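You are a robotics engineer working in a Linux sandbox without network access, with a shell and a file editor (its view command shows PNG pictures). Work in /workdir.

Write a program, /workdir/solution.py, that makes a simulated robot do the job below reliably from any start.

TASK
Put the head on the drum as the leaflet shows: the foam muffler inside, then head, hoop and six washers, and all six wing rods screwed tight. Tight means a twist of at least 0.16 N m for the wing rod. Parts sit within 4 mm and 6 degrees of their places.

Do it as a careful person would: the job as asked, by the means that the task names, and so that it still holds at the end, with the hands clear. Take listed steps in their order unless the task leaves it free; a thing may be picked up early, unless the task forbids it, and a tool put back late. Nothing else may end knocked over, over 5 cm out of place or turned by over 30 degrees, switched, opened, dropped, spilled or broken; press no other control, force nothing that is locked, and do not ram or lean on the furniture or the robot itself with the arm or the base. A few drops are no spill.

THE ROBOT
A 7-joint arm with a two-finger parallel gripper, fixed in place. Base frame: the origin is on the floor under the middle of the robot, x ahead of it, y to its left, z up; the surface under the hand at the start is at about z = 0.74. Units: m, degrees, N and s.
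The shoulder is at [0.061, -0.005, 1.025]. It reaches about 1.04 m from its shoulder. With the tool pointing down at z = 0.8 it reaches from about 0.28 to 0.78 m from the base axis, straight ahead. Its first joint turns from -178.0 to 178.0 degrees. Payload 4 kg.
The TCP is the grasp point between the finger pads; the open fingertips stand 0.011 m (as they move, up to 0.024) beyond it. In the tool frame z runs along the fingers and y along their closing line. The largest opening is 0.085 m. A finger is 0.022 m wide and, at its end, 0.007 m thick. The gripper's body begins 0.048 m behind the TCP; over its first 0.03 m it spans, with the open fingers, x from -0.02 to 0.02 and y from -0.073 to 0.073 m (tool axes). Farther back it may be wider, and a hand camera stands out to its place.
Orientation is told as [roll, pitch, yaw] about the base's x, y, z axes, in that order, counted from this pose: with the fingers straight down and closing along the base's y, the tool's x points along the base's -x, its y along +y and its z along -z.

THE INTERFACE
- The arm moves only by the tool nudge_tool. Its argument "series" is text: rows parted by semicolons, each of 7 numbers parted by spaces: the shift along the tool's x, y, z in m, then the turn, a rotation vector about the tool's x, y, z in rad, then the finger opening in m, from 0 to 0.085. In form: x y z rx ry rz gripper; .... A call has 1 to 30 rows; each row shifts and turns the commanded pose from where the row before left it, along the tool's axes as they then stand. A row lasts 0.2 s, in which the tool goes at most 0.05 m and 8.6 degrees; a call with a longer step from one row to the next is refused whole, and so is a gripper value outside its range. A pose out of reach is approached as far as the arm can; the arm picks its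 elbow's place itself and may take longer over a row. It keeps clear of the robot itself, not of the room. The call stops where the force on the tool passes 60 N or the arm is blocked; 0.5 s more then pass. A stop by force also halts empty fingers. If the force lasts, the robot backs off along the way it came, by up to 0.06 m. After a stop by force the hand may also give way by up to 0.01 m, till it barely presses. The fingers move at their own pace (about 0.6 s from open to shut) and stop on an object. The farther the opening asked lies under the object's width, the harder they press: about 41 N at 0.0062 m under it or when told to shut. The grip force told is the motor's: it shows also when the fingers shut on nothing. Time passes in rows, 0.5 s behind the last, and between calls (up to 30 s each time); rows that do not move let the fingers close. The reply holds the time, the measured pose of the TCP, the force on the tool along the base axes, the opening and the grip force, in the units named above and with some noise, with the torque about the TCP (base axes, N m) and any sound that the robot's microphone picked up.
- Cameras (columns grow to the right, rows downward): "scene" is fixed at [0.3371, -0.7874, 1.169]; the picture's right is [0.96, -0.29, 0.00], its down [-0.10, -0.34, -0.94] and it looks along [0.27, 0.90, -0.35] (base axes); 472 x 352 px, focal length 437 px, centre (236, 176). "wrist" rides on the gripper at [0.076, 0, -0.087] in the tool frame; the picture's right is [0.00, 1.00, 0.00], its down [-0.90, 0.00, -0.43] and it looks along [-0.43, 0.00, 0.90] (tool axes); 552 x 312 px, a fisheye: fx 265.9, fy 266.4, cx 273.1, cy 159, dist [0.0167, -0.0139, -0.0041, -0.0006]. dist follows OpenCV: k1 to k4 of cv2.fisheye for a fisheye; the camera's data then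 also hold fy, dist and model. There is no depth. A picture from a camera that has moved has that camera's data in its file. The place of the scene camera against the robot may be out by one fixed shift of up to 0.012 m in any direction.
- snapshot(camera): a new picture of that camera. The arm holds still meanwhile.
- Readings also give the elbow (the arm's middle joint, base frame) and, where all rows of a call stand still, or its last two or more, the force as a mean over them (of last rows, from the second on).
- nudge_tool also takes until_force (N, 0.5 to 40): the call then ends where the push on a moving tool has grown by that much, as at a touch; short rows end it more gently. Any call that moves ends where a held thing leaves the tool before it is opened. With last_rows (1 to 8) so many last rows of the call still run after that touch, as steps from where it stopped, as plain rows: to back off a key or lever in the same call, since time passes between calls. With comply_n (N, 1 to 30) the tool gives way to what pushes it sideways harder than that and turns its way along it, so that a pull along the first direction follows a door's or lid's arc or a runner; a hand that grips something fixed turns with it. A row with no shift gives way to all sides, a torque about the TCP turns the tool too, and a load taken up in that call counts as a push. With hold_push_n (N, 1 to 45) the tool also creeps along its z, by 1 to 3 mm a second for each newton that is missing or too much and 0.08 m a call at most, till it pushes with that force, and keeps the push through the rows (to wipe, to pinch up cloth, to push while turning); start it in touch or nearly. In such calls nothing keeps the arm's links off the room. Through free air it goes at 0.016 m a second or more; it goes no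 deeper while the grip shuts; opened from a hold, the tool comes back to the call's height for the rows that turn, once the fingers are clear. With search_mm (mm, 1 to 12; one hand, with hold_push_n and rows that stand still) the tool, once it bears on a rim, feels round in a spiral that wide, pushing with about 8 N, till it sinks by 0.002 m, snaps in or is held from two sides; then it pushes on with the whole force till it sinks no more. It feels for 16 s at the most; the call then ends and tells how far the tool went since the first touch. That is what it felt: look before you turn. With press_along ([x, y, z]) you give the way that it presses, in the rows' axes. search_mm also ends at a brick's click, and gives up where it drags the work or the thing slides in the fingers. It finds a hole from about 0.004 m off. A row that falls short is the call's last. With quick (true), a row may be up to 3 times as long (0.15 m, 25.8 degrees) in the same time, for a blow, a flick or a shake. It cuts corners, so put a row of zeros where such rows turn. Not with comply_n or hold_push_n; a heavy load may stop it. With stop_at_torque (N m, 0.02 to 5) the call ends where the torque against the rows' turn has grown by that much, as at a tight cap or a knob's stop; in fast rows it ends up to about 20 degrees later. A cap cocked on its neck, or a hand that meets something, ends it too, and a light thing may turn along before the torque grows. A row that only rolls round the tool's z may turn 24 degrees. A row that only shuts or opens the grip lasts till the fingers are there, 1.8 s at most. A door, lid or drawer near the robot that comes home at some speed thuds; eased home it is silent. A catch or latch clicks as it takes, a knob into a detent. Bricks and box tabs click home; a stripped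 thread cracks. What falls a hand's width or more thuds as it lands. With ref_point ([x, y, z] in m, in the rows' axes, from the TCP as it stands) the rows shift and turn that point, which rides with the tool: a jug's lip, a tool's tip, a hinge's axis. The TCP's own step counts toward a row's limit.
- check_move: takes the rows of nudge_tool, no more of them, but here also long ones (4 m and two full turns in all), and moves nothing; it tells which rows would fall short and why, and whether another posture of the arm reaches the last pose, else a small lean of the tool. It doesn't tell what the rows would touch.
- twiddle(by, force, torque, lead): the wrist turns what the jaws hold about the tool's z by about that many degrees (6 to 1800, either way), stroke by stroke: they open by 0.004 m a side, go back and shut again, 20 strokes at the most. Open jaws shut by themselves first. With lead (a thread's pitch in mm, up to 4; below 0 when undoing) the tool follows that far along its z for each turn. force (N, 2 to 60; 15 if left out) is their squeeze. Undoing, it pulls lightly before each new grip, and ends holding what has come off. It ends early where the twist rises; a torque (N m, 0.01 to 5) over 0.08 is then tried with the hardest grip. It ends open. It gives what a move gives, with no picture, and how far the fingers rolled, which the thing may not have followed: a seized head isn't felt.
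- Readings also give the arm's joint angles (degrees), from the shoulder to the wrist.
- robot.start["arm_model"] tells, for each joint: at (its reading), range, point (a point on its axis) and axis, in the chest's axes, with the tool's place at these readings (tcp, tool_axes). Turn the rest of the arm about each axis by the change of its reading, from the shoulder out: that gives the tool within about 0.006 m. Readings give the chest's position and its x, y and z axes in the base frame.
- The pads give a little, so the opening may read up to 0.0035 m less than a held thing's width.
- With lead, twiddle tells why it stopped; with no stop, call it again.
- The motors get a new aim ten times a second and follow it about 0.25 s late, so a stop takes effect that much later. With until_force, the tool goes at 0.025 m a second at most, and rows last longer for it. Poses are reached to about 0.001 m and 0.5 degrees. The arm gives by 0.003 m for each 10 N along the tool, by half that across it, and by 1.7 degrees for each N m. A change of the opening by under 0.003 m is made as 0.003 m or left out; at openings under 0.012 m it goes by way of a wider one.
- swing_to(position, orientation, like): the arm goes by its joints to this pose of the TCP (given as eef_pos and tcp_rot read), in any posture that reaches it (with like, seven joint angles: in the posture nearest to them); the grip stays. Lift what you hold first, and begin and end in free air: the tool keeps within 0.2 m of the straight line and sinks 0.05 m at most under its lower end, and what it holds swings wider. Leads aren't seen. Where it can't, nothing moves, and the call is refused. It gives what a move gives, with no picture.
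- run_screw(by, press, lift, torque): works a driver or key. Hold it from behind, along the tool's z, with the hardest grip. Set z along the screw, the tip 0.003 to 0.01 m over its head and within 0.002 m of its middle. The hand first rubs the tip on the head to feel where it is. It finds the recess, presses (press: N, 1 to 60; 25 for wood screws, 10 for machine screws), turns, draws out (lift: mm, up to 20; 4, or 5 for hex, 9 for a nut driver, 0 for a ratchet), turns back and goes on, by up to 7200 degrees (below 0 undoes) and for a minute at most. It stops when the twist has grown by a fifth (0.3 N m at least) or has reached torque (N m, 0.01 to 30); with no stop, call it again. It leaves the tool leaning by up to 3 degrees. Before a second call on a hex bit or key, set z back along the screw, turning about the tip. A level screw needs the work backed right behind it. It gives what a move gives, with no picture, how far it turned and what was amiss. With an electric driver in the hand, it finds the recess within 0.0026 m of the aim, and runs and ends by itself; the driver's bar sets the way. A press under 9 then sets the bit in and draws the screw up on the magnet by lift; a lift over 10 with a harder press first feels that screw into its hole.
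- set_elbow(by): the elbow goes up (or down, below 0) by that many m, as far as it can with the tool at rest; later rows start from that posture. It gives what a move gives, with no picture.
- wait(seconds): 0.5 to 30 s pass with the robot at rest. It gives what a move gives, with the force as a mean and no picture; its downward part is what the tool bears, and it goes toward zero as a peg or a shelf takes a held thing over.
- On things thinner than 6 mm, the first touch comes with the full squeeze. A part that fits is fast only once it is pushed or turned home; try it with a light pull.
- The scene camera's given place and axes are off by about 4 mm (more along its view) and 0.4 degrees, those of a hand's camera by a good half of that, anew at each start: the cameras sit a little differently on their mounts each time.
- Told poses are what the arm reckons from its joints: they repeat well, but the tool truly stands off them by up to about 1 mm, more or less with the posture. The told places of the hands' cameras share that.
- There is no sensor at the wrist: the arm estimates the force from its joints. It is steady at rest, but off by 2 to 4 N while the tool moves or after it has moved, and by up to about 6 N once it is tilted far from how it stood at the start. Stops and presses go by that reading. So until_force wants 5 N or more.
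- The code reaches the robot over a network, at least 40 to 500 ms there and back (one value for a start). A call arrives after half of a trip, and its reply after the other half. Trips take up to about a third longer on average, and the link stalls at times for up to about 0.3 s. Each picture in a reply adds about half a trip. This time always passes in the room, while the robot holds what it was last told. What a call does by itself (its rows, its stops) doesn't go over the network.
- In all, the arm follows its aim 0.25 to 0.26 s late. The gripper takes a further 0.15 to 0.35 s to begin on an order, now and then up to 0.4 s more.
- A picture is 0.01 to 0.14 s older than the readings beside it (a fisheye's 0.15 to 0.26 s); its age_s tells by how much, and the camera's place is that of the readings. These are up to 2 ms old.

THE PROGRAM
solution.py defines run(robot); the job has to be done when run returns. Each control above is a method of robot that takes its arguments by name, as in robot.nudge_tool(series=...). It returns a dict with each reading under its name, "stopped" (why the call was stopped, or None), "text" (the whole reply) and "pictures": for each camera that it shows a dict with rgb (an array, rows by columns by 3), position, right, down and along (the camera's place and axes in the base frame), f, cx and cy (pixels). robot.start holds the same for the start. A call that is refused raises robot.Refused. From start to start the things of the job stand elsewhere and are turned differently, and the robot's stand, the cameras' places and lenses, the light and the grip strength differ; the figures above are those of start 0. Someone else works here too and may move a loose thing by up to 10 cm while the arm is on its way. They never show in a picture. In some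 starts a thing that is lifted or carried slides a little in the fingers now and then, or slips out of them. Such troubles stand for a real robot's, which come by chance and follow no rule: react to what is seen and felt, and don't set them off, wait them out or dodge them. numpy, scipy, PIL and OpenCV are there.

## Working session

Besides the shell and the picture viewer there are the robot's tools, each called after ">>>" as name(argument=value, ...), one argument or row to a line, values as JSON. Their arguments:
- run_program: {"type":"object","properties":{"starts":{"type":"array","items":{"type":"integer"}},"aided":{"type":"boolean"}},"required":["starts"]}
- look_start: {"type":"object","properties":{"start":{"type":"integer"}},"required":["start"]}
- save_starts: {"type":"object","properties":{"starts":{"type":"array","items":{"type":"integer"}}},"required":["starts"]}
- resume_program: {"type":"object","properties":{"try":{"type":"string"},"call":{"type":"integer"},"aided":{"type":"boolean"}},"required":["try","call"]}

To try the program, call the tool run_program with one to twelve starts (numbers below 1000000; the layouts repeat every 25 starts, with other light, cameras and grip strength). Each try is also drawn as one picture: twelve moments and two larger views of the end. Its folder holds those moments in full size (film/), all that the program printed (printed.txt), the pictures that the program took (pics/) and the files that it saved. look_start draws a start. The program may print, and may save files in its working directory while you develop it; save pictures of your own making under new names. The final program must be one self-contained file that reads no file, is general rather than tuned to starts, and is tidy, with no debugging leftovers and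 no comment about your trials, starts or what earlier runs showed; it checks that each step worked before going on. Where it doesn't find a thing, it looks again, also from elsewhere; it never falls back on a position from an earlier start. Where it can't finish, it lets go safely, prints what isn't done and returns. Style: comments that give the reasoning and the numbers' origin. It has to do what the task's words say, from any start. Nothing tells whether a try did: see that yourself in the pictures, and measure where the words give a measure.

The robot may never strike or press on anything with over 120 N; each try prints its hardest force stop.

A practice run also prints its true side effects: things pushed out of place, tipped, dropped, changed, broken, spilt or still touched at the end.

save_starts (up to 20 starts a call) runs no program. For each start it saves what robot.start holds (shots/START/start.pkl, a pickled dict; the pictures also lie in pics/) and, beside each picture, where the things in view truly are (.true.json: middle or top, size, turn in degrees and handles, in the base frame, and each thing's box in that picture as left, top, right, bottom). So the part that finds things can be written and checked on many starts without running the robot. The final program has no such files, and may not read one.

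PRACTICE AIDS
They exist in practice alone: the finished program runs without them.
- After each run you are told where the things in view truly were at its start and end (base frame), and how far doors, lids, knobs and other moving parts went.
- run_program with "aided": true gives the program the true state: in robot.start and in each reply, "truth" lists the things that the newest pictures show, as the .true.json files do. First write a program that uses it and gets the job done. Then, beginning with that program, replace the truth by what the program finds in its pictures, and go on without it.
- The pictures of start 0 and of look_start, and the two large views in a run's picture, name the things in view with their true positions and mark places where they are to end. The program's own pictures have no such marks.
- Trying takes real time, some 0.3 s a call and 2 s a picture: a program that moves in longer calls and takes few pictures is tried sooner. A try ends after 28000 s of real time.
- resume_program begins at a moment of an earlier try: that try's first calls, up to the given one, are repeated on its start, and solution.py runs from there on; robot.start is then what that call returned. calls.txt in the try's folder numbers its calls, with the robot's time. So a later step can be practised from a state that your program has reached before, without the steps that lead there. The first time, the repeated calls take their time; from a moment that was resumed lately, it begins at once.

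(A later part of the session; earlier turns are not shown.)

```bash
cd /workdir && cat src/n_fasten.py exp/hooks.py
```

```text
# ---------------------------------------------------------------------------- the washers

class Washers:
    ON_STRIP, ON_EAR = Board.STRIP_TOP + 0.0045, EAR_TOP + 0.0045      # heights of a washer's middle

    def __init__(self, hand):
        self.hand, self.bench, self.arm = hand, hand.bench, hand.arm
        self.seats = list(range(6))         # of the strip, where a washer may still be
        self.lost_at = None

    def inspect(self, k):
        """Looks at ear k. Tells whether it is "bare" or has a washer that is "seated" or "askew", and where."""
        bench = self.bench
        for attempt in range(3):
            ear = at(bench.ears()[k], self.ON_EAR)
            view = bench.look_at_lug(k, ear[2], other_way=attempt == 1)
            washer, level = washer_near(view, ear)
            if washer is None:
                place, share = bench.sight(view, EAR, bench.hoop, k)
                EARLOG(bench, k, place, share, None)
                if share > 0.5:
                    return "bare", at(place, self.ON_EAR)
            else:
                EARLOG(bench, k, washer, level, ear)
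                if level and np.linalg.norm(washer - ear) < 0.005:
                    return "seated", washer
            if attempt == 1:
                bench.locate_drum()
        if washer is None:
            raise Failed("an ear of the hoop is not in sight")
        return "askew", washer

    def upright_hold(self, p):
        """A hold from straight above, if can be with the tool turned as it is. The fingertips stop 2.5 mm over
        what the washer's body rests on."""
        tcp, balls = p + UP * (tip_reach(0.016) - 0.002), np.array([[0, 0, 0, 0.011]])
        for yaws in ([bearing(-self.arm.aim_R[:, 0])], bearing(p) + 180 + np.arange(-90, 91, 30)):
            holds = [(0, Hold(tcp, tool(yaw), 0.016, 0.03, UP, p, tool(yaw), balls, 0.012, 0.0025)) for yaw in yaws]
            for hold in ranked(holds, self.bench.solids(), self.arm, 0.0):
                return hold
        return None

    def turn_stray(self, washer):
        """Stands a stray washer on free table or, if no hold allows that, lays it there; tells where."""
        bench, arm = self.bench, self.arm
        places = sorted(bench.free_places(0.05), key=lambda place: place[0] + 30 * np.linalg.norm(place[1] - washer.p))
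        holds = list(islice(small_holds(washer, (ROUND_SIDE, HEIGHT), bench.fixed(), bench.loose(), arm, True), 10))
        for standing, hold in product((True, False), holds):
            across = np.cross(hold.R[:, 1], UP)
            # The corner of a leaning pad may reach lower than the washer, which then has a little way to fall.
            poses = [(cost + 7000 * fall, at(p, TABLE + 0.008 + fall), turn(UP, yaw) @ turn_onto(washer.axis, axis) @ washer.R)
                     for axis in ([-UP] if standing else [across, -across, heading(bearing(washer.axis))])
                     for (cost, p), yaw, fall in product(places[:3], range(0, 360, 30), (0, 0.003, 0.006, 0.009))]
            k = best_placing(hold, poses, bench.solids(), arm, 0.0)
            if k is not None:
                LOG('PLAN washer', standing, hold.width, 'lean %.0f' % angle(hold.R[:, 2], -UP), poses[k][1])
                self.hand.take(hold)
                self.hand.lay_down(poses[k][1:])
                return poses[k][1]
        raise Failed("a washer can't be got at")

    def take_stray(self, guess):
        """Takes a washer that has left its place, after standing it on its stem if need be."""
        bench = self.bench
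        known = [*bench.washers.values()] + [at(bench.board.washer_seats[k], self.ON_STRIP) for k in self.seats]
        for _ in range(5):
            washer = bench.locate_washer(guess, known)
            hold = angle(washer.axis, -UP) < 15 and self.upright_hold(washer.p)
            if hold:
                return self.hand.take(hold, lift=0.05)
            guess = self.turn_stray(washer)
        raise Mishap("a washer doesn't stay on its stem")

    def take_next(self):
        """Takes the next washer from the strip or, when that is empty, from where one was lost."""
        bench = self.bench
        while self.seats:
            seat = at(bench.board.washer_seats[self.seats.pop(0)], self.ON_STRIP)
            p, level = washer_near(bench.look_down(seat, bearing(seat) + 180 + np.arange(-90, 91, 30)), seat)
            if p is not None:
                WASHLOG(p)
                hold = level and self.upright_hold(p)
                return self.hand.take(hold, lift=0.05) if hold else self.take_stray(p)
        self.take_stray(self.lost_at)

    def put_in(self, ear, R):
        """Feels the held washer's stem, 3 mm long, into the ear's hole, which leaves it under 1 mm of play."""
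        p, R = self.hand.hold.tool_pose(ear - 0.0005 * UP, R)
        self.bench.go(p + UP * 0.02, R)
        if not self.hand.feel_in(p, R, [np.zeros(3), *ring(0.0012, n=5), *ring(0.0024, n=8)], 0.007, 0.0022):
            raise Mishap("a washer didn't go into its ear")
        self.hand.let_go(0.026)

    def seat(self, k):
        """Sees to it that a washer sits in ear k, and notes just where."""
        bench = self.bench
        for _ in range(8):
            with self.hand.mending():
                bench.washers.pop(k, None)
                state, p = self.inspect(k)
                if state == "seated":
                    bench.washers[k] = p
                    return
                ear = p if state == "bare" else at(bench.ears()[k], self.ON_EAR)
                outward = bearing(ear - bench.hoop[0])
                R = min((tool(outward), tool(outward + 180)), key=lambda R: turn_between(R, self.arm.aim_R))
                if state == "askew":
                    self.take_stray(p)
                else:
                    self.take_next()
                self.put_in(ear, R)
                continue
            self.seats, self.lost_at = list(range(6)), self.hand.whereabouts(self.lost_at)      # put back, or lost
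        raise Failed("a washer doesn't sit in its ear")


# ---------------------------------------------------------------------------- screwing the rods in

class Screwing:
    THREAD = 0.809      # where a rod's tip meets the thread; six turns of 1 mm later it is tight
    TIGHT = 0.26        # N m: the 0.16 asked for, and several times the noise of the reading
    WIDE = 0.042        # the opening in which the fingers pass round a wing

    def __init__(self, hand, racking, washers):
        self.hand, self.racking, self.washers, self.bench, self.arm = hand, racking, washers, hand.bench, hand.arm
        self.turns = {}         # that each rod has made, by the number of its lug
        self.caught = set()     # the lugs whose rods have withstood a pull

    def next_rod(self):
        """Looks at the racked rod nearest to the drum; if there is none, all rods are sought and racked anew."""
        bench = self.bench
        for attempt in range(3):
            for old in sorted([rod for rod in bench.rods if rod.hole is not None], key=lambda rod: rod.hole):
                wing = bearing(old.R[:, 0])
                view = bench.look_down(old.p, (wing, wing + 180))
                rod = racked_rod([view], [rod_evidence(view)], bench.board, old.hole)
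                bench.rods.remove(old)
                if rod is not None:
                    SHOW(bench, 'next rod', [rod])
                    return rod
            if attempt < 2:
                bench.locate_drum()
                self.racking.rack_all()
        raise Failed("a rod is missing")

    def insert(self, k):
        """Takes a rod from the rack and puts it through washer k into the lug."""
        bench, arm, hand = self.bench, self.arm, self.hand
        rod = self.next_rod()
        solids, seat = bench.solids(), bench.washers[k]
        place = at(seat, LUG_TOP + 0.004 + Rod.TIP)
        poses = [(0, place, frame(-UP, heading(bearing(seat) + yaw))) for yaw in range(0, 360, 15)]
        for hold in islice(small_holds(rod, (FLATS, ENDS), bench.fixed(), bench.loose(), arm, True), 12):
            i = best_placing(hold, poses, solids, arm, 0.002)
            if i is not None:
                break
        else:
            raise Failed("a rod in the rack can't be got at")
        PLAN(rod, hold, k, poses[i][1:])
        try:
            hand.take(hold, lift=0.055)
        except Mishap:
            bench.rods.append(rod)
            raise
        p, R = hold.tool_pose(*poses[i][1:])
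        bench.go(p + UP * 0.035, R)
        # A rod that gives in the fingers swings about their closing line, so its tip is felt for across that.
        across = unit(np.cross(R[:, 1], UP))
        if not hand.feel_in(p, R, np.outer([0, 0.004, -0.004, 0.008, -0.008], across), 0.028, 0.008):
            raise Mishap("a rod didn't go through its washer")
        if len(self.caught) < 2:        # the hoop is still loose, and comes along
            LOG('   drag', (at(bench.lugs()[k] - seat, 0) * 1000).round(1))
            arm.move(at(arm.aim_p + bench.lugs()[k] - seat, p[2]), step=0.001)
            place = at(bench.lugs()[k], place[2])
        arm.shift(-UP * 0.014, step=0.002, until_force=6)
        ST(arm, 'rod down %s' % ((arm.p - p) * 1000).round(1))
        hand.check()
        hand.open(self.WIDE)
        bench.screwed[k], self.turns[k] = Rod(at(place, self.THREAD + Rod.TIP), poses[i][2]), 0.0

    def find_wing(self, k):
        """Looks at rod k again, for the drum shifts a little when a rod comes tight. False if it is gone."""
        bench = self.bench
        for attempt in range(3):
            if attempt == 2:
                bench.locate_drum()
            place = bench.screwed[k].p
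            rod = wing_near(bench.look_at_lug(k, place[2], other_way=attempt == 1), place)
            WINGLOG(bench, k, rod)
            if rod is not None:
                bench.screwed[k] = rod
                return True
        if k not in self.caught:
            del bench.screwed[k]
        return k in self.caught

    def at_wing(self, k):
        """The TCP's place with the tool upright and the pads over all of the wing."""
        return self.bench.screwed[k].p + UP * (tip_reach(0.007) - 0.006)

    def take_wing(self, k):
        """Takes rod k by its wing's flats, with the tool upright and turned as far back as it can be in a
        stroke; tells by how much it can then turn on."""
        bench, arm = self.bench, self.arm
        rod, p = bench.screwed[k], self.at_wing(k)
        middle = bearing(rod.p) + 180       # of the strokes; there the last joint is in the middle of its range
        back = wrap(bearing(rod.R[:, 0]) - middle - 10, 180) + 10
        if np.linalg.norm(arm.p - p) > 0.006 or angle(arm.R[:, 2], -UP) > 2:
            if np.linalg.norm(arm.p - p) < 0.03:
                arm.shift(UP * 0.035, step=0.012)
            arm.grip = self.WIDE
            bench.go(p + UP * 0.04, tool(middle))
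            arm.move(p, step=0.008, until_force=9)
            arm.report_trouble()
        arm.roll(wrap(bearing(-arm.aim_R[:, 0]) - middle) - back)
        arm.refine(at_most=2)
        arm.move(p, tool(middle + back))
        if not 0.004 < arm.set_grip(0) < (0.016 if self.turns[k] > 5.8 else 0.01):     # a tight wing may stay aslant
            ST(arm, 'no wing')
            self.hand.let_go(self.WIDE)
            raise Mishap("the fingers missed a wing")
        return back + 90

    def twist(self):
        """The torque about the upright, as a mean at rest."""
        self.arm.rest(1.0)
        return self.arm.reply["ft_torque"][2]

    def stroke(self, k):
        """Turns rod k by up to half a turn, and keeps hold of it. True if it met with resistance."""
        bench, arm = self.bench, self.arm
        left, resists = self.take_wing(k), False
        while left > 1 and not resists:
            # The thread ends hard. Lest the drum turn or the wing pry the fingers off, that is neared in slow steps.
            by, before = min(left, max((5.93 - self.turns[k]) * 360, 23)), arm.aim_R
            arm.roll(by, by / 360000, 15 if self.turns[k] + by / 360 < 5.94 else 6, stop_at_torque=0.35)
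            self.turns[k] += (wrap(bearing(before[:, 0]) - bearing(arm.aim_R[:, 0]) - 100) + 100) / 360
            left, resists = left - by, arm.stopped or arm.opening > 0.0078
        bench.screwed[k] = Rod(at(bench.screwed[k].p, self.THREAD + Rod.TIP - min(self.turns[k], 6) / 1000),
                               frame(-UP, arm.aim_R[:, 1]))
        return resists

    def screw(self, k, turns):
        """Turns rod k till it has made that many turns in all, or is tight. True if it is."""
        arm = self.arm
        for _ in range(24):
            if self.turns[k] >= turns:
                break
            loaded = self.twist() if self.stroke(k) else None
            ST(arm, 'turns %.2f off %s' % (self.turns[k], ((arm.p - self.at_wing(k)) * 1000).round(1))) if loaded is not None or turns - self.turns[k] < .1 else 0
            arm.set_grip(self.WIDE)
            # The reading has an offset, which shows once the fingers are open.
            if loaded is not None and TWIST(loaded, self.twist()) > self.TIGHT:
                return True
        return False

    def withstands_pull(self, k):
        """Pulls by 2.5 mm, which is 8 N if the thread holds: not quite enough to tip the drum."""
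        arm = self.arm
        self.take_wing(k)
        arm.rest()
        height, force = arm.p[2], arm.force[2]
        arm.shift(UP * 0.0025, step=0.001)
        arm.rest()
        rise, pull = arm.p[2] - height, force - arm.force[2]
        LOG('      pull rise %.1f force %.1f' % (rise * 1000, pull))
        arm.shift(-UP * 0.0025, step=0.001)
        return rise < 0.0017 or pull > 3.5

    def start(self, k):
        """Sees to it that a rod is in lug k and that its thread has caught."""
        bench, arm = self.bench, self.arm
        for _ in range(6):
            with self.hand.mending():
                if k not in bench.screwed or not self.find_wing(k):
                    self.washers.seat(k)
                    self.insert(k)
                self.screw(k, self.turns[k] + 1.8)
                if self.withstands_pull(k):
                    self.caught.add(k)
                    if len(self.caught) == 2:
                        bench.hoop = at(bench.shell[0], EAR_TOP), bench.shell[1]
                    self.hand.let_go(self.WIDE)
                    return
                arm.follow([(arm.aim_p, arm.aim_R)] * 3, hold_push_n=8, search_mm=5)
                ST(arm, 'searched ' + arm.reply['text'][-300:])
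                bench.screwed[k], self.turns[k] = Rod(at(arm.p, self.THREAD + Rod.TIP), bench.screwed[k].R), 0.0
                self.hand.let_go(self.WIDE)
        raise Failed("a rod doesn't catch in its lug")

    def tighten(self, k):
        for _ in range(4):
            with self.hand.mending():
                if k not in self.caught or not self.find_wing(k):
                    self.start(k)
                tight = self.screw(k, max(self.turns[k], 6) + 2)
                self.hand.let_go(self.WIDE)
                if tight:
                    return
                self.caught.discard(k)
        raise Failed("a rod is not tight")

import pickle,time as _t
np.set_printoptions(precision=4, suppress=True, linewidth=200)
def LOG(*x):
    with open('log.txt','a') as f: print(*x,file=f)
def ST(a,tag=''):
    LOG('  ',tag,'| p',a.p,'err',((a.p-a.aim_p)*1000).round(1),'F',a.force,'op',a.opening,a.reply['grasp_force'],'q',a.q.round().astype(int),'t',a.reply['clock'], ('STOP '+a.stopped[:70]) if a.stopped else '', a.reply.get('sound',''))
NS=[0]; TRUTH=[]; LIMIT=[3600]
def KEEP(b,rep):
    a=b.arm; NS[0]+=1
    if a.reply['clock']>LIMIT[0]: raise KeyError('watchdog')
    pickle.dump(dict(pic=rep['pictures']['wrist'],p=a.p,R=a.R,q=a.q,truth=rep.get('truth'),opening=a.opening,mount=b.mount,gain=b.gain,
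        board=b.board and (*b.board.origin[:2],b.board.yaw),shell=b.shell,head=b.head,hoop=b.hoop,muffler=b.muffler,t=a.reply['clock']),open('shot_%03d.pkl'%NS[0],'wb'))
    TRUTH.append(rep.get('truth') or [])
def TRUE(name,near=None,n=1):
    ts=[t for T in TRUTH[:-n-1:-1] for t in T if name in t['name']]
    if not ts: return None
    return ts[0] if near is None else min(ts,key=lambda t:round(float(np.linalg.norm(np.array(t['centre'])-near)),3))
def SHOW(b,tag,rods=None):
    LOG(tag,'shot',NS[0],'t',b.arm.reply['clock'],'cpu %.0f'%_t.process_time())
    for rod in (b.rods if rods is None else rods)+REJ:
        c=rod.p+rod.axis*.0255; t=TRUE('rod',c,3 if rods is not None else 25)
        if any(rod is r for r in REJ) and rod.share<.3: continue
        LOG('     ','REJ' if any(rod is r for r in REJ) else 'rod',(b.board.local(c)*1000).round().astype(int),'hole',rod.hole,'tilt %.0f m %.0f s %.2f'%(angle(-rod.axis,UP),rod.merit,rod.share),
            t and 'err %s tilt %d yaw %.0f'%(((c-t['centre'])*1000).round(1),t['tilt'],wrap(bearing(rod.R[:,0])-t['yaw'],180)))
    REJ.clear()
REJ=[]
def REJECT(rod,ok):
    if not ok: REJ.append(rod)
def PLAN(rod,hold,k,pose):
    p,R=hold.tool_pose(*pose)
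    LOG('PLAN w',hold.width,'lean %.0f theta %.0f cam %.1f'%(angle(hold.R[:,2],-UP),angle(hold.R[:,2],rod.axis),hold.R[:,0]@rod.axis),'way',hold.way.round(1),'inner',hold.inner_p,'hole',k,'heading %.0f'%(bearing(R[:,2])),'crowded'*int(hold.crowded),'cpu %.0f'%_t.process_time())
def TRUE_ROD(b,hold):
    rod=Rod(*hold.thing_pose(b.arm.p,b.arm.R)); c=rod.p+rod.axis*.0255; t=TRUE('rod',c)
    if t: LOG('      in hand shot',NS[0],'true-model',((t['centre']-c)*1000).round(1),'tilt %d/%.0f'%(t['tilt'],angle(-rod.axis,UP)))
MID=dict(head=-.0065,hoop=.001,muffler=0,washer=-.0015,shell=-.021)
def CMP(name,p,R,n=1,period=60):
    c=p+MID[name]*(R[:,2] if name!='washer' else UP); t=TRUE(name,c,n)
    return t and 'true-model %s tilt %s/%.1f yaw %.1f'%(((t['centre']-c)*1000).round(1),t.get('tilt'),angle(R[:,2],UP),wrap(t.get('yaw',0)+90-bearing(R[:,0]),period))
def TRUE_HELD(b,hold,name,snap=True):
    if 'truth' not in b.robot.start: return
    if snap: b.picture()
    LOG('      in hand shot',NS[0],name,CMP(name,*hold.thing_pose(b.arm.p,b.arm.R)))
def ROUND(b,shape,pose,views):
    name={DRUM:'hoop',SHELL:'shell',HOOP:'hoop',HEAD:'head'}[shape]
    p,R,share=fit(views,shape,*pose,FREE,(4,3,2,2))
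    LOG('  located',name,'shot',NS[0],b.board.local(pose[0]),CMP(name,*pose,2),'| free %.2f'%share,((p-pose[0])*1000).round(1),'tilt %.1f'%angle(R[:,2],UP))
def MUFF(b,pose): LOG('  muffler shot',NS[0],b.board.local(pose[0]),'off centre',((pose[0]-b.shell[0])*1000).round(1),CMP('muffler',*pose,3))
def EARLOG(b,k,p,share,ear):
    t=TRUE('hoop'); e=None
    if t: e=min(np.array(t['centre'])+six()@turn(UP,t['yaw']+90).T,key=lambda e:np.linalg.norm(e-p))
    w=TRUE('washer',p)
    LOG('  ear',k,'shot',NS[0],'bare' if ear is None else 'washer-ear %s'%((p-ear)*1000).round(1)[:2],'%.2f'%share,'true ear-model',t and ((e-p)*1000).round(1)[:2],w and np.linalg.norm(w['centre']-p)<.03 and ('true washer',((w['centre']-p)*1000).round(1),w['tilt']))
def LUGLOG(b,near,far,c,s):
    t=TRUE('shell')
    LOG('  lugs shot',NS[0],'%.2f %.2f'%(c,s),'near',((near-b.lugs()[3])*1000).round(1),'far',((far-b.lugs()[0])*1000).round(1),'dist %.1f'%(np.linalg.norm(far-near)*1000),t and ('true-model',((t['centre']-(near+far)/2)*1000).round(1)[:2],round(wrap(t['yaw']+90-bearing(far-near),60),1)))
def WINGLOG(b,k,rod):
    old=b.screwed[k]; t=TRUE('rod',old.p); s=TRUE('shell')
    LOG('  wing',k,'shot',NS[0],rod and 'moved %s %.0f'%(((rod.p-old.p)*1000).round(1)[:2],wrap(bearing(rod.R[:,0])-bearing(old.R[:,0]),180)),t and ('true',((t['centre']-(rod or old).p)*1000).round(1)[:2],t['centre'][2],t['tilt']),s and ('shell',s['centre'],s['yaw']))
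def DROPPED(b):
    rep=b.robot.snapshot(camera='scene'); LOG('   DROPPED',b.arm.p,[(t['name'],t['centre'],t.get('tilt')) for t in rep.get('truth',[])])
def LAYOUT(robot):
    import json
    mine=sorted(tuple(t['centre']) for t in robot.start.get('truth',[]))
    def score(n):
        th=[t['centre'] for c in ('wrist','scene') for t in json.load(open('/workdir/shots/%d/pics/000_%s.true.json'%(n,c)))['things']]
        return sum(min(np.linalg.norm(np.array(th)-m,axis=1))<.002 for m in mine)
    return max(range(25),key=score) if mine else None
def WASHLOG(p): LOG('  washer shot',NS[0],CMP('washer',p,np.eye(3)))
def ROWS(a,end,leeway,detour):
    up=a.kin.with_elbow_up(end)
    if leeway>25 or np.abs(up-a.q)[3:].max()>25 or (abs(M_[1][2])>25 and len(ELB)<12):
        if abs(M_[1][2])>25: ELB.append(1)
        LOG('   rows',leeway,detour,'gave',M_[1].round(),'plan',end.round(),'elbow',a.q.round(),'plan',up.round(),'%.1fs'%(a.reply['clock']-M_[0]))
ELB=[]
def NOWAY(a,p,R,solids):
    LOG('   NOWAY',a.q.round(),p,[g.round() for g in a.postures(p,R)])
    try: pickle.dump(dict(q=a.q,aim=(a.aim_p,a.aim_R),p=p,R=R,load=a.load,grip=a.grip,solids=[(type(s).__name__,s.__dict__) for s in solids]),open('noway_%d.pkl'%NS[0],'wb'))
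    except Exception: pass
M_=[0,0]
def MARK(a): M_[:]=a.reply['clock'],a.q
def SWUNG(a,goal): LOG("   SWING %s -> %s %.0fs goal %s" % (M_[1].round(), a.q.round(), a.reply['clock'] - M_[0], goal.round()))
def TWIST(a,b): LOG('      twist',a,b); return abs(a-b)
def STRAY(b,w):
    t=TRUE('washer',w.p,3); LOG('  stray shot',NS[0],b.board.local(w.p),'tilt %.0f'%angle(w.axis,-UP),t and ('true',((t['centre']-w.p-.0015*w.axis)*1000).round(1),t['tilt']))
def STEP(b,n): LOG('=====',n,'t',b.arm.reply['clock'],'cpu %.0f'%_t.process_time())
def TRACE(b):
    import traceback; LOG(traceback.format_exc()); STEP(b,'FAILED')
```

```bash
cd /workdir && cat tools/p.sh; grep -n "=====\|PLAN\|no plan\|MISHAP\|study\|survey\|      rod\|DROP" runs/028_start181/log.txt | sed -n 1,150p | cut -c1-170
```

```text
#!/bin/bash
sed -E 's/ T \[[^]]*\]//; s/ +/ /g' /workdir/runs/$1/log.txt | cut -c1-${2:-220}
1:===== finding the parts t 0.0 cpu 1
6:survey shot 15 t 66.6 cpu 11
7:      rod [-142  170  790] hole 0 tilt 0 m 202 s 0.76 err [ 0.2  0.4 -0.5] tilt 0 yaw 2
8:      rod [-142  358  790] hole 4 tilt 0 m 205 s 0.83 err [ 0.5  0.5 -0.5] tilt 0 yaw 0
9:      rod [-190  302  747] hole None tilt 98 m 397 s 0.62 err [ 1.2 -0.   0.2] tilt 96 yaw -0
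10:      rod [-218  400  748] hole None tilt 100 m 407 s 0.55 err [1.4 0.6 1.2] tilt 96 yaw -1
11:      rod [-229  246  748] hole None tilt 99 m 403 s 0.60 err [ 1.3 -0.4  1.4] tilt 96 yaw 1
12:      rod [-183  197  748] hole None tilt 98 m 239 s 0.55 err [ 1.7 -0.1  0.8] tilt 96 yaw 0
15:===== the muffler t 66.6 cpu 11
21:PLAN muffler ring lean 0 0.055
29:===== the head t 143.6 cpu 19
32:PLAN head az 65 dip 30 to 43
41:===== standing the rods in their rack t 206.5 cpu 23
44:study shot 34 t 225.0 cpu 26
45:      rod [-142  170  790] hole 0 tilt 0 m 209 s 0.81 err [ 0.6  0.5 -0.5] tilt 0 yaw -1
46:      rod [-184  197  747] hole None tilt 97 m 428 s 0.64 err [ 0.9 -0.2 -0.1] tilt 96 yaw 0
47:      rod [-229  247  745] hole None tilt 95 m 442 s 0.55 err [ 1.1  0.5 -1.7] tilt 96 yaw 0
48:PLAN w 0.032 lean 37 theta 60 cam 0.9 way [0. 0. 1.] inner [-0.0076  0.      0.0218] hole 2 heading -60  cpu 27
58:study shot 38 t 278.4 cpu 31
59:      rod [-141  264  790] hole 2 tilt 0 m 255 s 0.81 err [ 1.4  0.2 -0.5] tilt 0 yaw -1
60:      rod [-190  302  747] hole None tilt 95 m 440 s 0.65 err [ 1.3 -0.3 -0.2] tilt 96 yaw -0
61:      rod [-218  400  745] hole None tilt 93 m 431 s 0.64 err [ 1.2  0.8 -1.5] tilt 96 yaw 2
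62:      rod [-229  246  749] hole None tilt 98 m 190 s 0.67 err [ 1.3 -0.5  1.6] tilt 96 yaw 0
63:PLAN w 0.032 lean 35 theta 60 cam 0.9 way [0. 0. 1.] inner [-0.0076  0.      0.0218] hole 3 heading -60  cpu 33
73:study shot 42 t 338.1 cpu 40
74:      rod [-132  311  799] hole None tilt 97 m 386 s 0.92 err [ 2.1 -1.   0.2] tilt 98 yaw 1
75:      rod [-218  399  748] hole None tilt 98 m 436 s 0.55 err [0.9 0.1 0.6] tilt 96 yaw 0
80:PLAN w 0.032 lean 23 theta 75 cam 1.0 way [0. 0. 1.] inner [-0.0055 -0.      0.0217] hole 5 heading -60  cpu 40
88:study shot 46 t 384.8 cpu 44
89:      rod [-141  264  790] hole 2 tilt 0 m 158 s 0.78 err [ 1.6  0.3 -0.5] tilt 0 yaw 1
90:      rod [-142  358  790] hole 4 tilt 0 m 174 s 0.82 err [ 0.5  0.  -0.5] tilt 0 yaw 1
91:      rod [-133  311  799] hole None tilt 98 m 396 s 0.75 err [ 1.4 -0.5  0. ] tilt 98 yaw -0
92:      rod [-228  248  747] hole None tilt 90 m 393 s 0.65 err [ 3.3 -0.   0.4] tilt 96 yaw 1
94:PLAN w 0.032 lean 38 theta 60 cam 0.9 way [0. 0. 1.] inner [0.0004 0.     0.0218] hole 1 heading 60  cpu 45
103:study shot 50 t 434.6 cpu 48
104:      rod [-229  246  746] hole None tilt 94 m 437 s 0.57 err [ 1.1 -0.4 -1. ] tilt 96 yaw -0
106:PLAN w 0.0045 lean 4 theta 90 cam 1.0 way [0. 0. 1.] inner [-0.0395  0.      0.0184] hole None heading -17  cpu 51
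111:study shot 53 t 474.4 cpu 53
112:      rod [-261  243  746] hole None tilt 94 m 434 s 0.60 err [ 1.3 -0.6 -1.2] tilt 96 yaw -1
113:PLAN w 0.0045 lean 4 theta 90 cam -1.0 way [0. 0. 1.] inner [ 0.0395 -0.      0.0194] hole None heading 3  cpu 55
117:study shot 56 t 516.8 cpu 57
118:      rod [-262  244  746] hole None tilt 94 m 436 s 0.59 err [ 1.1 -0.  -1.2] tilt 96 yaw -1
119:PLAN w 0.0045 lean 4 theta 90 cam 1.0 way [0. 0. 1.] inner [-0.0395 -0.      0.0194] hole None heading -16  cpu 59
123:study shot 59 t 555.0 cpu 61
124:      rod [-262  243  746] hole None tilt 95 m 437 s 0.64 err [ 0.9 -0.4 -0.9] tilt 96 yaw 0
125:PLAN w 0.0045 lean 5 theta 90 cam 1.0 way [0. 0. 1.] inner [-0.0395  0.      0.0194] hole None heading 82  cpu 62
129:study shot 62 t 592.7 cpu 64
130:      rod [-262  243  746] hole None tilt 94 m 437 s 0.60 err [ 0.8 -0.5 -1.2] tilt 96 yaw -0
131:PLAN w 0.0045 lean 4 theta 90 cam -1.0 way [0. 0. 1.] inner [0.0395 0.     0.0194] hole None heading 44  cpu 65
135:study shot 65 t 635.1 cpu 66
136:      rod [-262  244  746] hole None tilt 95 m 436 s 0.62 err [ 1.7  0.1 -0.8] tilt 96 yaw 0
137:PLAN w 0.0045 lean 5 theta 90 cam 1.0 way [0. 0. 1.] inner [-0.0395  0.      0.0184] hole None heading 25  cpu 68
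141:study shot 68 t 671.8 cpu 70
142:      rod [-263  244  746] hole None tilt 95 m 437 s 0.60 err [ 1.4  0.  -0.7] tilt 96 yaw -0
143:PLAN w 0.0045 lean 6 theta 90 cam 1.0 way [0. 0. 1.] inner [-0.0395 -0.      0.0184] hole None heading -10  cpu 71
147:MISHAP the move was stopped: stopped in row 7: the held thing left the tool; the commanded pose is now the measured one t 687.3
148:   DROPPED [ 0.5804 -0.0537  0.8359] [('drum head', [0.607, -0.444, 0.824], 0), ('sleeve washer', [0.354, -0.446, 0.773], 0), ('drum hoop', [0.391, -0.646, 0.769], 0)
149:study shot 71 t 711.5 cpu 73
150:      rod [-250  281  747] hole None tilt 96 m 415 s 0.59 err [ 1.8  0.3 -0.2] tilt 96 yaw -1
151:PLAN w 0.0045 lean 6 theta 90 cam 1.0 way [0. 0. 1.] inner [-0.0395 -0.      0.0184] hole None heading 60  cpu 75
155:study shot 74 t 744.4 cpu 76
156:      rod [-263  283  745] hole None tilt 93 m 434 s 0.56 err [ 1.5 -0.4 -1.6] tilt 96 yaw -0
157:PLAN w 0.0045 lean 3 theta 90 cam 1.0 way [0. 0. 1.] inner [-0.0395 -0.      0.0194] hole None heading -15  cpu 78
161:study shot 77 t 779.5 cpu 79
162:      rod [-263  286  746] hole None tilt 94 m 433 s 0.57 err [ 1.7 -0.2 -1.1] tilt 96 yaw -0
163:PLAN w 0.0045 lean 4 theta 90 cam -1.0 way [0. 0. 1.] inner [0.0395 0.     0.0194] hole None heading 10  cpu 81
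167:study shot 80 t 825.1 cpu 83
168:      rod [-264  285  746] hole None tilt 94 m 432 s 0.60 err [ 1.2 -0.2 -1.2] tilt 96 yaw -1
169:PLAN w 0.0045 lean 4 theta 90 cam -1.0 way [0. 0. 1.] inner [0.0395 0.     0.0194] hole None heading 23  cpu 84
173:study shot 83 t 870.8 cpu 86
174:      rod [-263  285  746] hole None tilt 93 m 431 s 0.61 err [ 1.6 -0.1 -0.8] tilt 96 yaw -1
175:PLAN w 0.0045 lean 4 theta 90 cam 1.0 way [0. 0. 1.] inner [-0.0395  0.      0.0184] hole None heading -31  cpu 88
179:study shot 86 t 905.6 cpu 90
180:      rod [-263  283  747] hole None tilt 95 m 431 s 0.60 err [ 1.1 -0.  -0.1] tilt 96 yaw -1
181:PLAN w 0.0045 lean 5 theta 90 cam -1.0 way [0. 0. 1.] inner [0.0395 0.     0.0184] hole None heading -13  cpu 93
185:study shot 89 t 951.4 cpu 95
186:      rod [-263  284  746] hole None tilt 94 m 431 s 0.55 err [ 1.4 -0.4 -0.6] tilt 96 yaw -1
187:PLAN w 0.0045 lean 4 theta 90 cam -1.0 way [0. 0. 1.] inner [0.0395 0.     0.0184] hole None heading 33  cpu 97
191:study shot 92 t 998.3 cpu 99
192:      rod [-265  284  746] hole None tilt 95 m 432 s 0.59 err [ 1.7 -0.2 -0.6] tilt 96 yaw -0
193:PLAN w 0.0045 lean 5 theta 90 cam -1.0 way [0. 0. 1.] inner [0.0395 0.     0.0184] hole None heading 84  cpu 102
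197:study shot 95 t 1043.2 cpu 104
198:      rod [-274  284  746] hole None tilt 94 m 438 s 0.59 err [ 1.  0. -1.] tilt 96 yaw 0
199:PLAN w 0.0045 lean 5 theta 90 cam -1.0 way [0. 0. 1.] inner [ 0.0395 -0.      0.0194] hole None heading 130  cpu 106
203:study shot 98 t 1084.6 cpu 108
204:      rod [-272  286  746] hole None tilt 92 m 434 s 0.59 err [ 1.8 -0.3 -1.3] tilt 96 yaw -1
205:PLAN w 0.0045 lean 5 theta 90 cam 1.0 way [0. 0. 1.] inner [-0.0395  0.      0.0204] hole None heading 139  cpu 109
209:study shot 101 t 1119.3 cpu 111
210:      rod [-274  285  746] hole None tilt 95 m 435 s 0.58 err [ 1.4  0.4 -0.6] tilt 96 yaw -0
211:PLAN w 0.0045 lean 5 theta 90 cam 1.0 way [0. 0. 1.] inner [-0.0395 -0.      0.0194] hole None heading 129  cpu 114
215:study shot 104 t 1156.6 cpu 116
216:      rod [-273  284  746] hole None tilt 95 m 435 s 0.58 err [ 1.6  0.1 -0.6] tilt 96 yaw -1
217:PLAN w 0.0045 lean 5 theta 90 cam 1.0 way [0. 0. 1.] inner [-0.0395  0.      0.0194] hole None heading 125  cpu 118
221:study shot 107 t 1193.3 cpu 120
222:      rod [-276  285  747] hole None tilt 95 m 438 s 0.59 err [ 0.9  0.5 -0.5] tilt 96 yaw -0
223:PLAN w 0.0045 lean 6 theta 90 cam -1.0 way [0. 0. 1.] inner [0.0395 0.     0.0184] hole None heading 125  cpu 122
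227:study shot 110 t 1233.3 cpu 124
228:      rod [-276  284  746] hole None tilt 94 m 436 s 0.56 err [ 1.9  0.5 -1. ] tilt 96 yaw -1
229:PLAN w 0.0045 lean 6 theta 90 cam -1.0 way [0. 0. 1.] inner [0.0395 0.     0.0194] hole None heading 135  cpu 126
233:study shot 113 t 1275.7 cpu 128
234:      rod [-274  284  746] hole None tilt 94 m 438 s 0.61 err [ 1.3  0.4 -0.8] tilt 96 yaw -0
235:PLAN w 0.0045 lean 5 theta 90 cam 1.0 way [0. 0. 1.] inner [-0.0395  0.      0.0194] hole None heading 127  cpu 130
239:study shot 116 t 1310.8 cpu 131
240:      rod [-274  285  747] hole None tilt 95 m 437 s 0.56 err [ 1.5 -0.2 -0.4] tilt 96 yaw -1
241:PLAN w 0.0045 lean 5 theta 90 cam 1.0 way [0. 0. 1.] inner [-0.0395  0.      0.0184] hole None heading 121  cpu 134
245:study shot 119 t 1346.1 cpu 136
246:      rod [-276  283  747] hole None tilt 95 m 436 s 0.55 err [ 1.6 -0.3 -0.4] tilt 96 yaw -0
247:PLAN w 0.0045 lean 6 theta 90 cam -1.0 way [0. 0. 1.] inner [0.0395 0.     0.0184] hole None heading 122  cpu 138
251:study shot 122 t 1387.0 cpu 140
252:      rod [-276  285  746] hole None tilt 94 m 438 s 0.61 err [ 1.4  0.4 -0.8] tilt 96 yaw -1
253:PLAN w 0.0045 lean 5 theta 90 cam -1.0 way [0. 0. 1.] inner [0.0395 0.     0.0194] hole None heading 128  cpu 142
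257:study shot 125 t 1429.2 cpu 144
258:      rod [-272  286  747] hole None tilt 95 m 436 s 0.60 err [ 1.4  0.7 -0.3] tilt 96 yaw -0
259:PLAN w 0.0045 lean 6 theta 90 cam -1.0 way [0. 0. 1.] inner [ 0.0395 -0.      0.0184] hole None heading 124  cpu 146
263:study shot 128 t 1473.1 cpu 148
264:      rod [-273  284  747] hole None tilt 96 m 436 s 0.56 err [ 0.5  0.1 -0. ] tilt 96 yaw 1
265:PLAN w 0.0045 lean 6 theta 90 cam 1.0 way [0. 0. 1.] inner [-0.0395  0.      0.0184] hole None heading 109  cpu 150
269:study shot 131 t 1509.3 cpu 152
270:      rod [-274  285  747] hole None tilt 95 m 437 s 0.58 err [ 0.8  0.7 -0.3] tilt 96 yaw -0
271:PLAN w 0.0045 lean 6 theta 90 cam -1.0 way [0. 0. 1.] inner [ 0.0395 -0.      0.0184] hole None heading 109  cpu 154
275:study shot 134 t 1551.0 cpu 156
276:      rod [-274  285  746] hole None tilt 95 m 438 s 0.63 err [ 1.5 -0.1 -0.5] tilt 96 yaw -1
277:PLAN w 0.0045 lean 5 theta 90 cam -1.0 way [0. 0. 1.] inner [0.0395 0.     0.0184] hole None heading 119  cpu 159
281:study shot 137 t 1593.6 cpu 161
282:      rod [-274  285  747] hole None tilt 95 m 437 s 0.56 err [ 1.1 -0.1 -0.1] tilt 96 yaw -0
283:PLAN w 0.0045 lean 6 theta 90 cam 1.0 way [0. 0. 1.] inner [-0.0395  0.      0.0184] hole None heading 124  cpu 163
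287:study shot 140 t 1629.0 cpu 164
288:      rod [-275  285  747] hole None tilt 95 m 435 s 0.59 err [ 0.9 -0.  -0.4] tilt 96 yaw -1
289:PLAN w 0.0045 lean 6 theta 90 cam 1.0 way [0. 0. 1.] inner [-0.0395 -0.      0.0184] hole None heading 126  cpu 167
293:study shot 143 t 1666.3 cpu 169
294:      rod [-275  285  746] hole None tilt 94 m 436 s 0.60 err [ 1.1  0.4 -0.7] tilt 96 yaw -1
295:PLAN w 0.0045 lean 5 theta 90 cam 1.0 way [0. 0. 1.] inner [-0.0395  0.      0.0194] hole None heading 129  cpu 171
299:study shot 146 t 1704.0 cpu 172
300:      rod [-274  285  746] hole None tilt 94 m 436 s 0.58 err [ 1.9 -0.1 -0.9] tilt 96 yaw -0
301:PLAN w 0.0045 lean 5 theta 90 cam -1.0 way [0. 0. 1.] inner [ 0.0395 -0.      0.0194] hole None heading 126  cpu 175
305:study shot 149 t 1747.1 cpu 177
306:      rod [-273  285  746] hole None tilt 94 m 438 s 0.59 err [ 1.1  0.3 -0.9] tilt 96 yaw -1
307:PLAN w 0.0045 lean 5 theta 90 cam -1.0 way [0. 0. 1.] inner [0.0395 0.     0.0194] hole None heading 132  cpu 179
311:study shot 152 t 1788.0 cpu 181
312:      rod [-273  285  747] hole None tilt 94 m 435 s 0.59 err [ 1.8  0.4 -0.4] tilt 96 yaw -1
313:PLAN w 0.0045 lean 5 theta 90 cam -1.0 way [0. 0. 1.] inner [0.0395 0.     0.0184] hole None heading 116  cpu 183
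317:study shot 155 t 1829.5 cpu 185
318:      rod [-274  284  746] hole None tilt 94 m 438 s 0.59 err [ 1.8 -0.3 -1.3] tilt 96 yaw -1
319:PLAN w 0.0045 lean 5 theta 90 cam -1.0 way [0. 0. 1.] inner [ 0.0395 -0.      0.0194] hole None heading 125  cpu 187
323:study shot 158 t 1872.2 cpu 189
324:      rod [-275  286  746] hole None tilt 94 m 435 s 0.57 err [ 1.6 -0.3 -0.8] tilt 96 yaw -1
325:PLAN w 0.0045 lean 5 theta 90 cam 1.0 way [0. 0. 1.] inner [-0.0395 -0.      0.0194] hole None heading 133  cpu 192
329:study shot 161 t 1910.2 cpu 193
330:      rod [-274  285  747] hole None tilt 95 m 436 s 0.59 err [ 1.4 -0.2 -0.4] tilt 96 yaw 0
331:PLAN w 0.0045 lean 6 theta 90 cam 1.0 way [0. 0. 1.] inner [-0.0395  0.      0.0184] hole None heading 129  cpu 196
```

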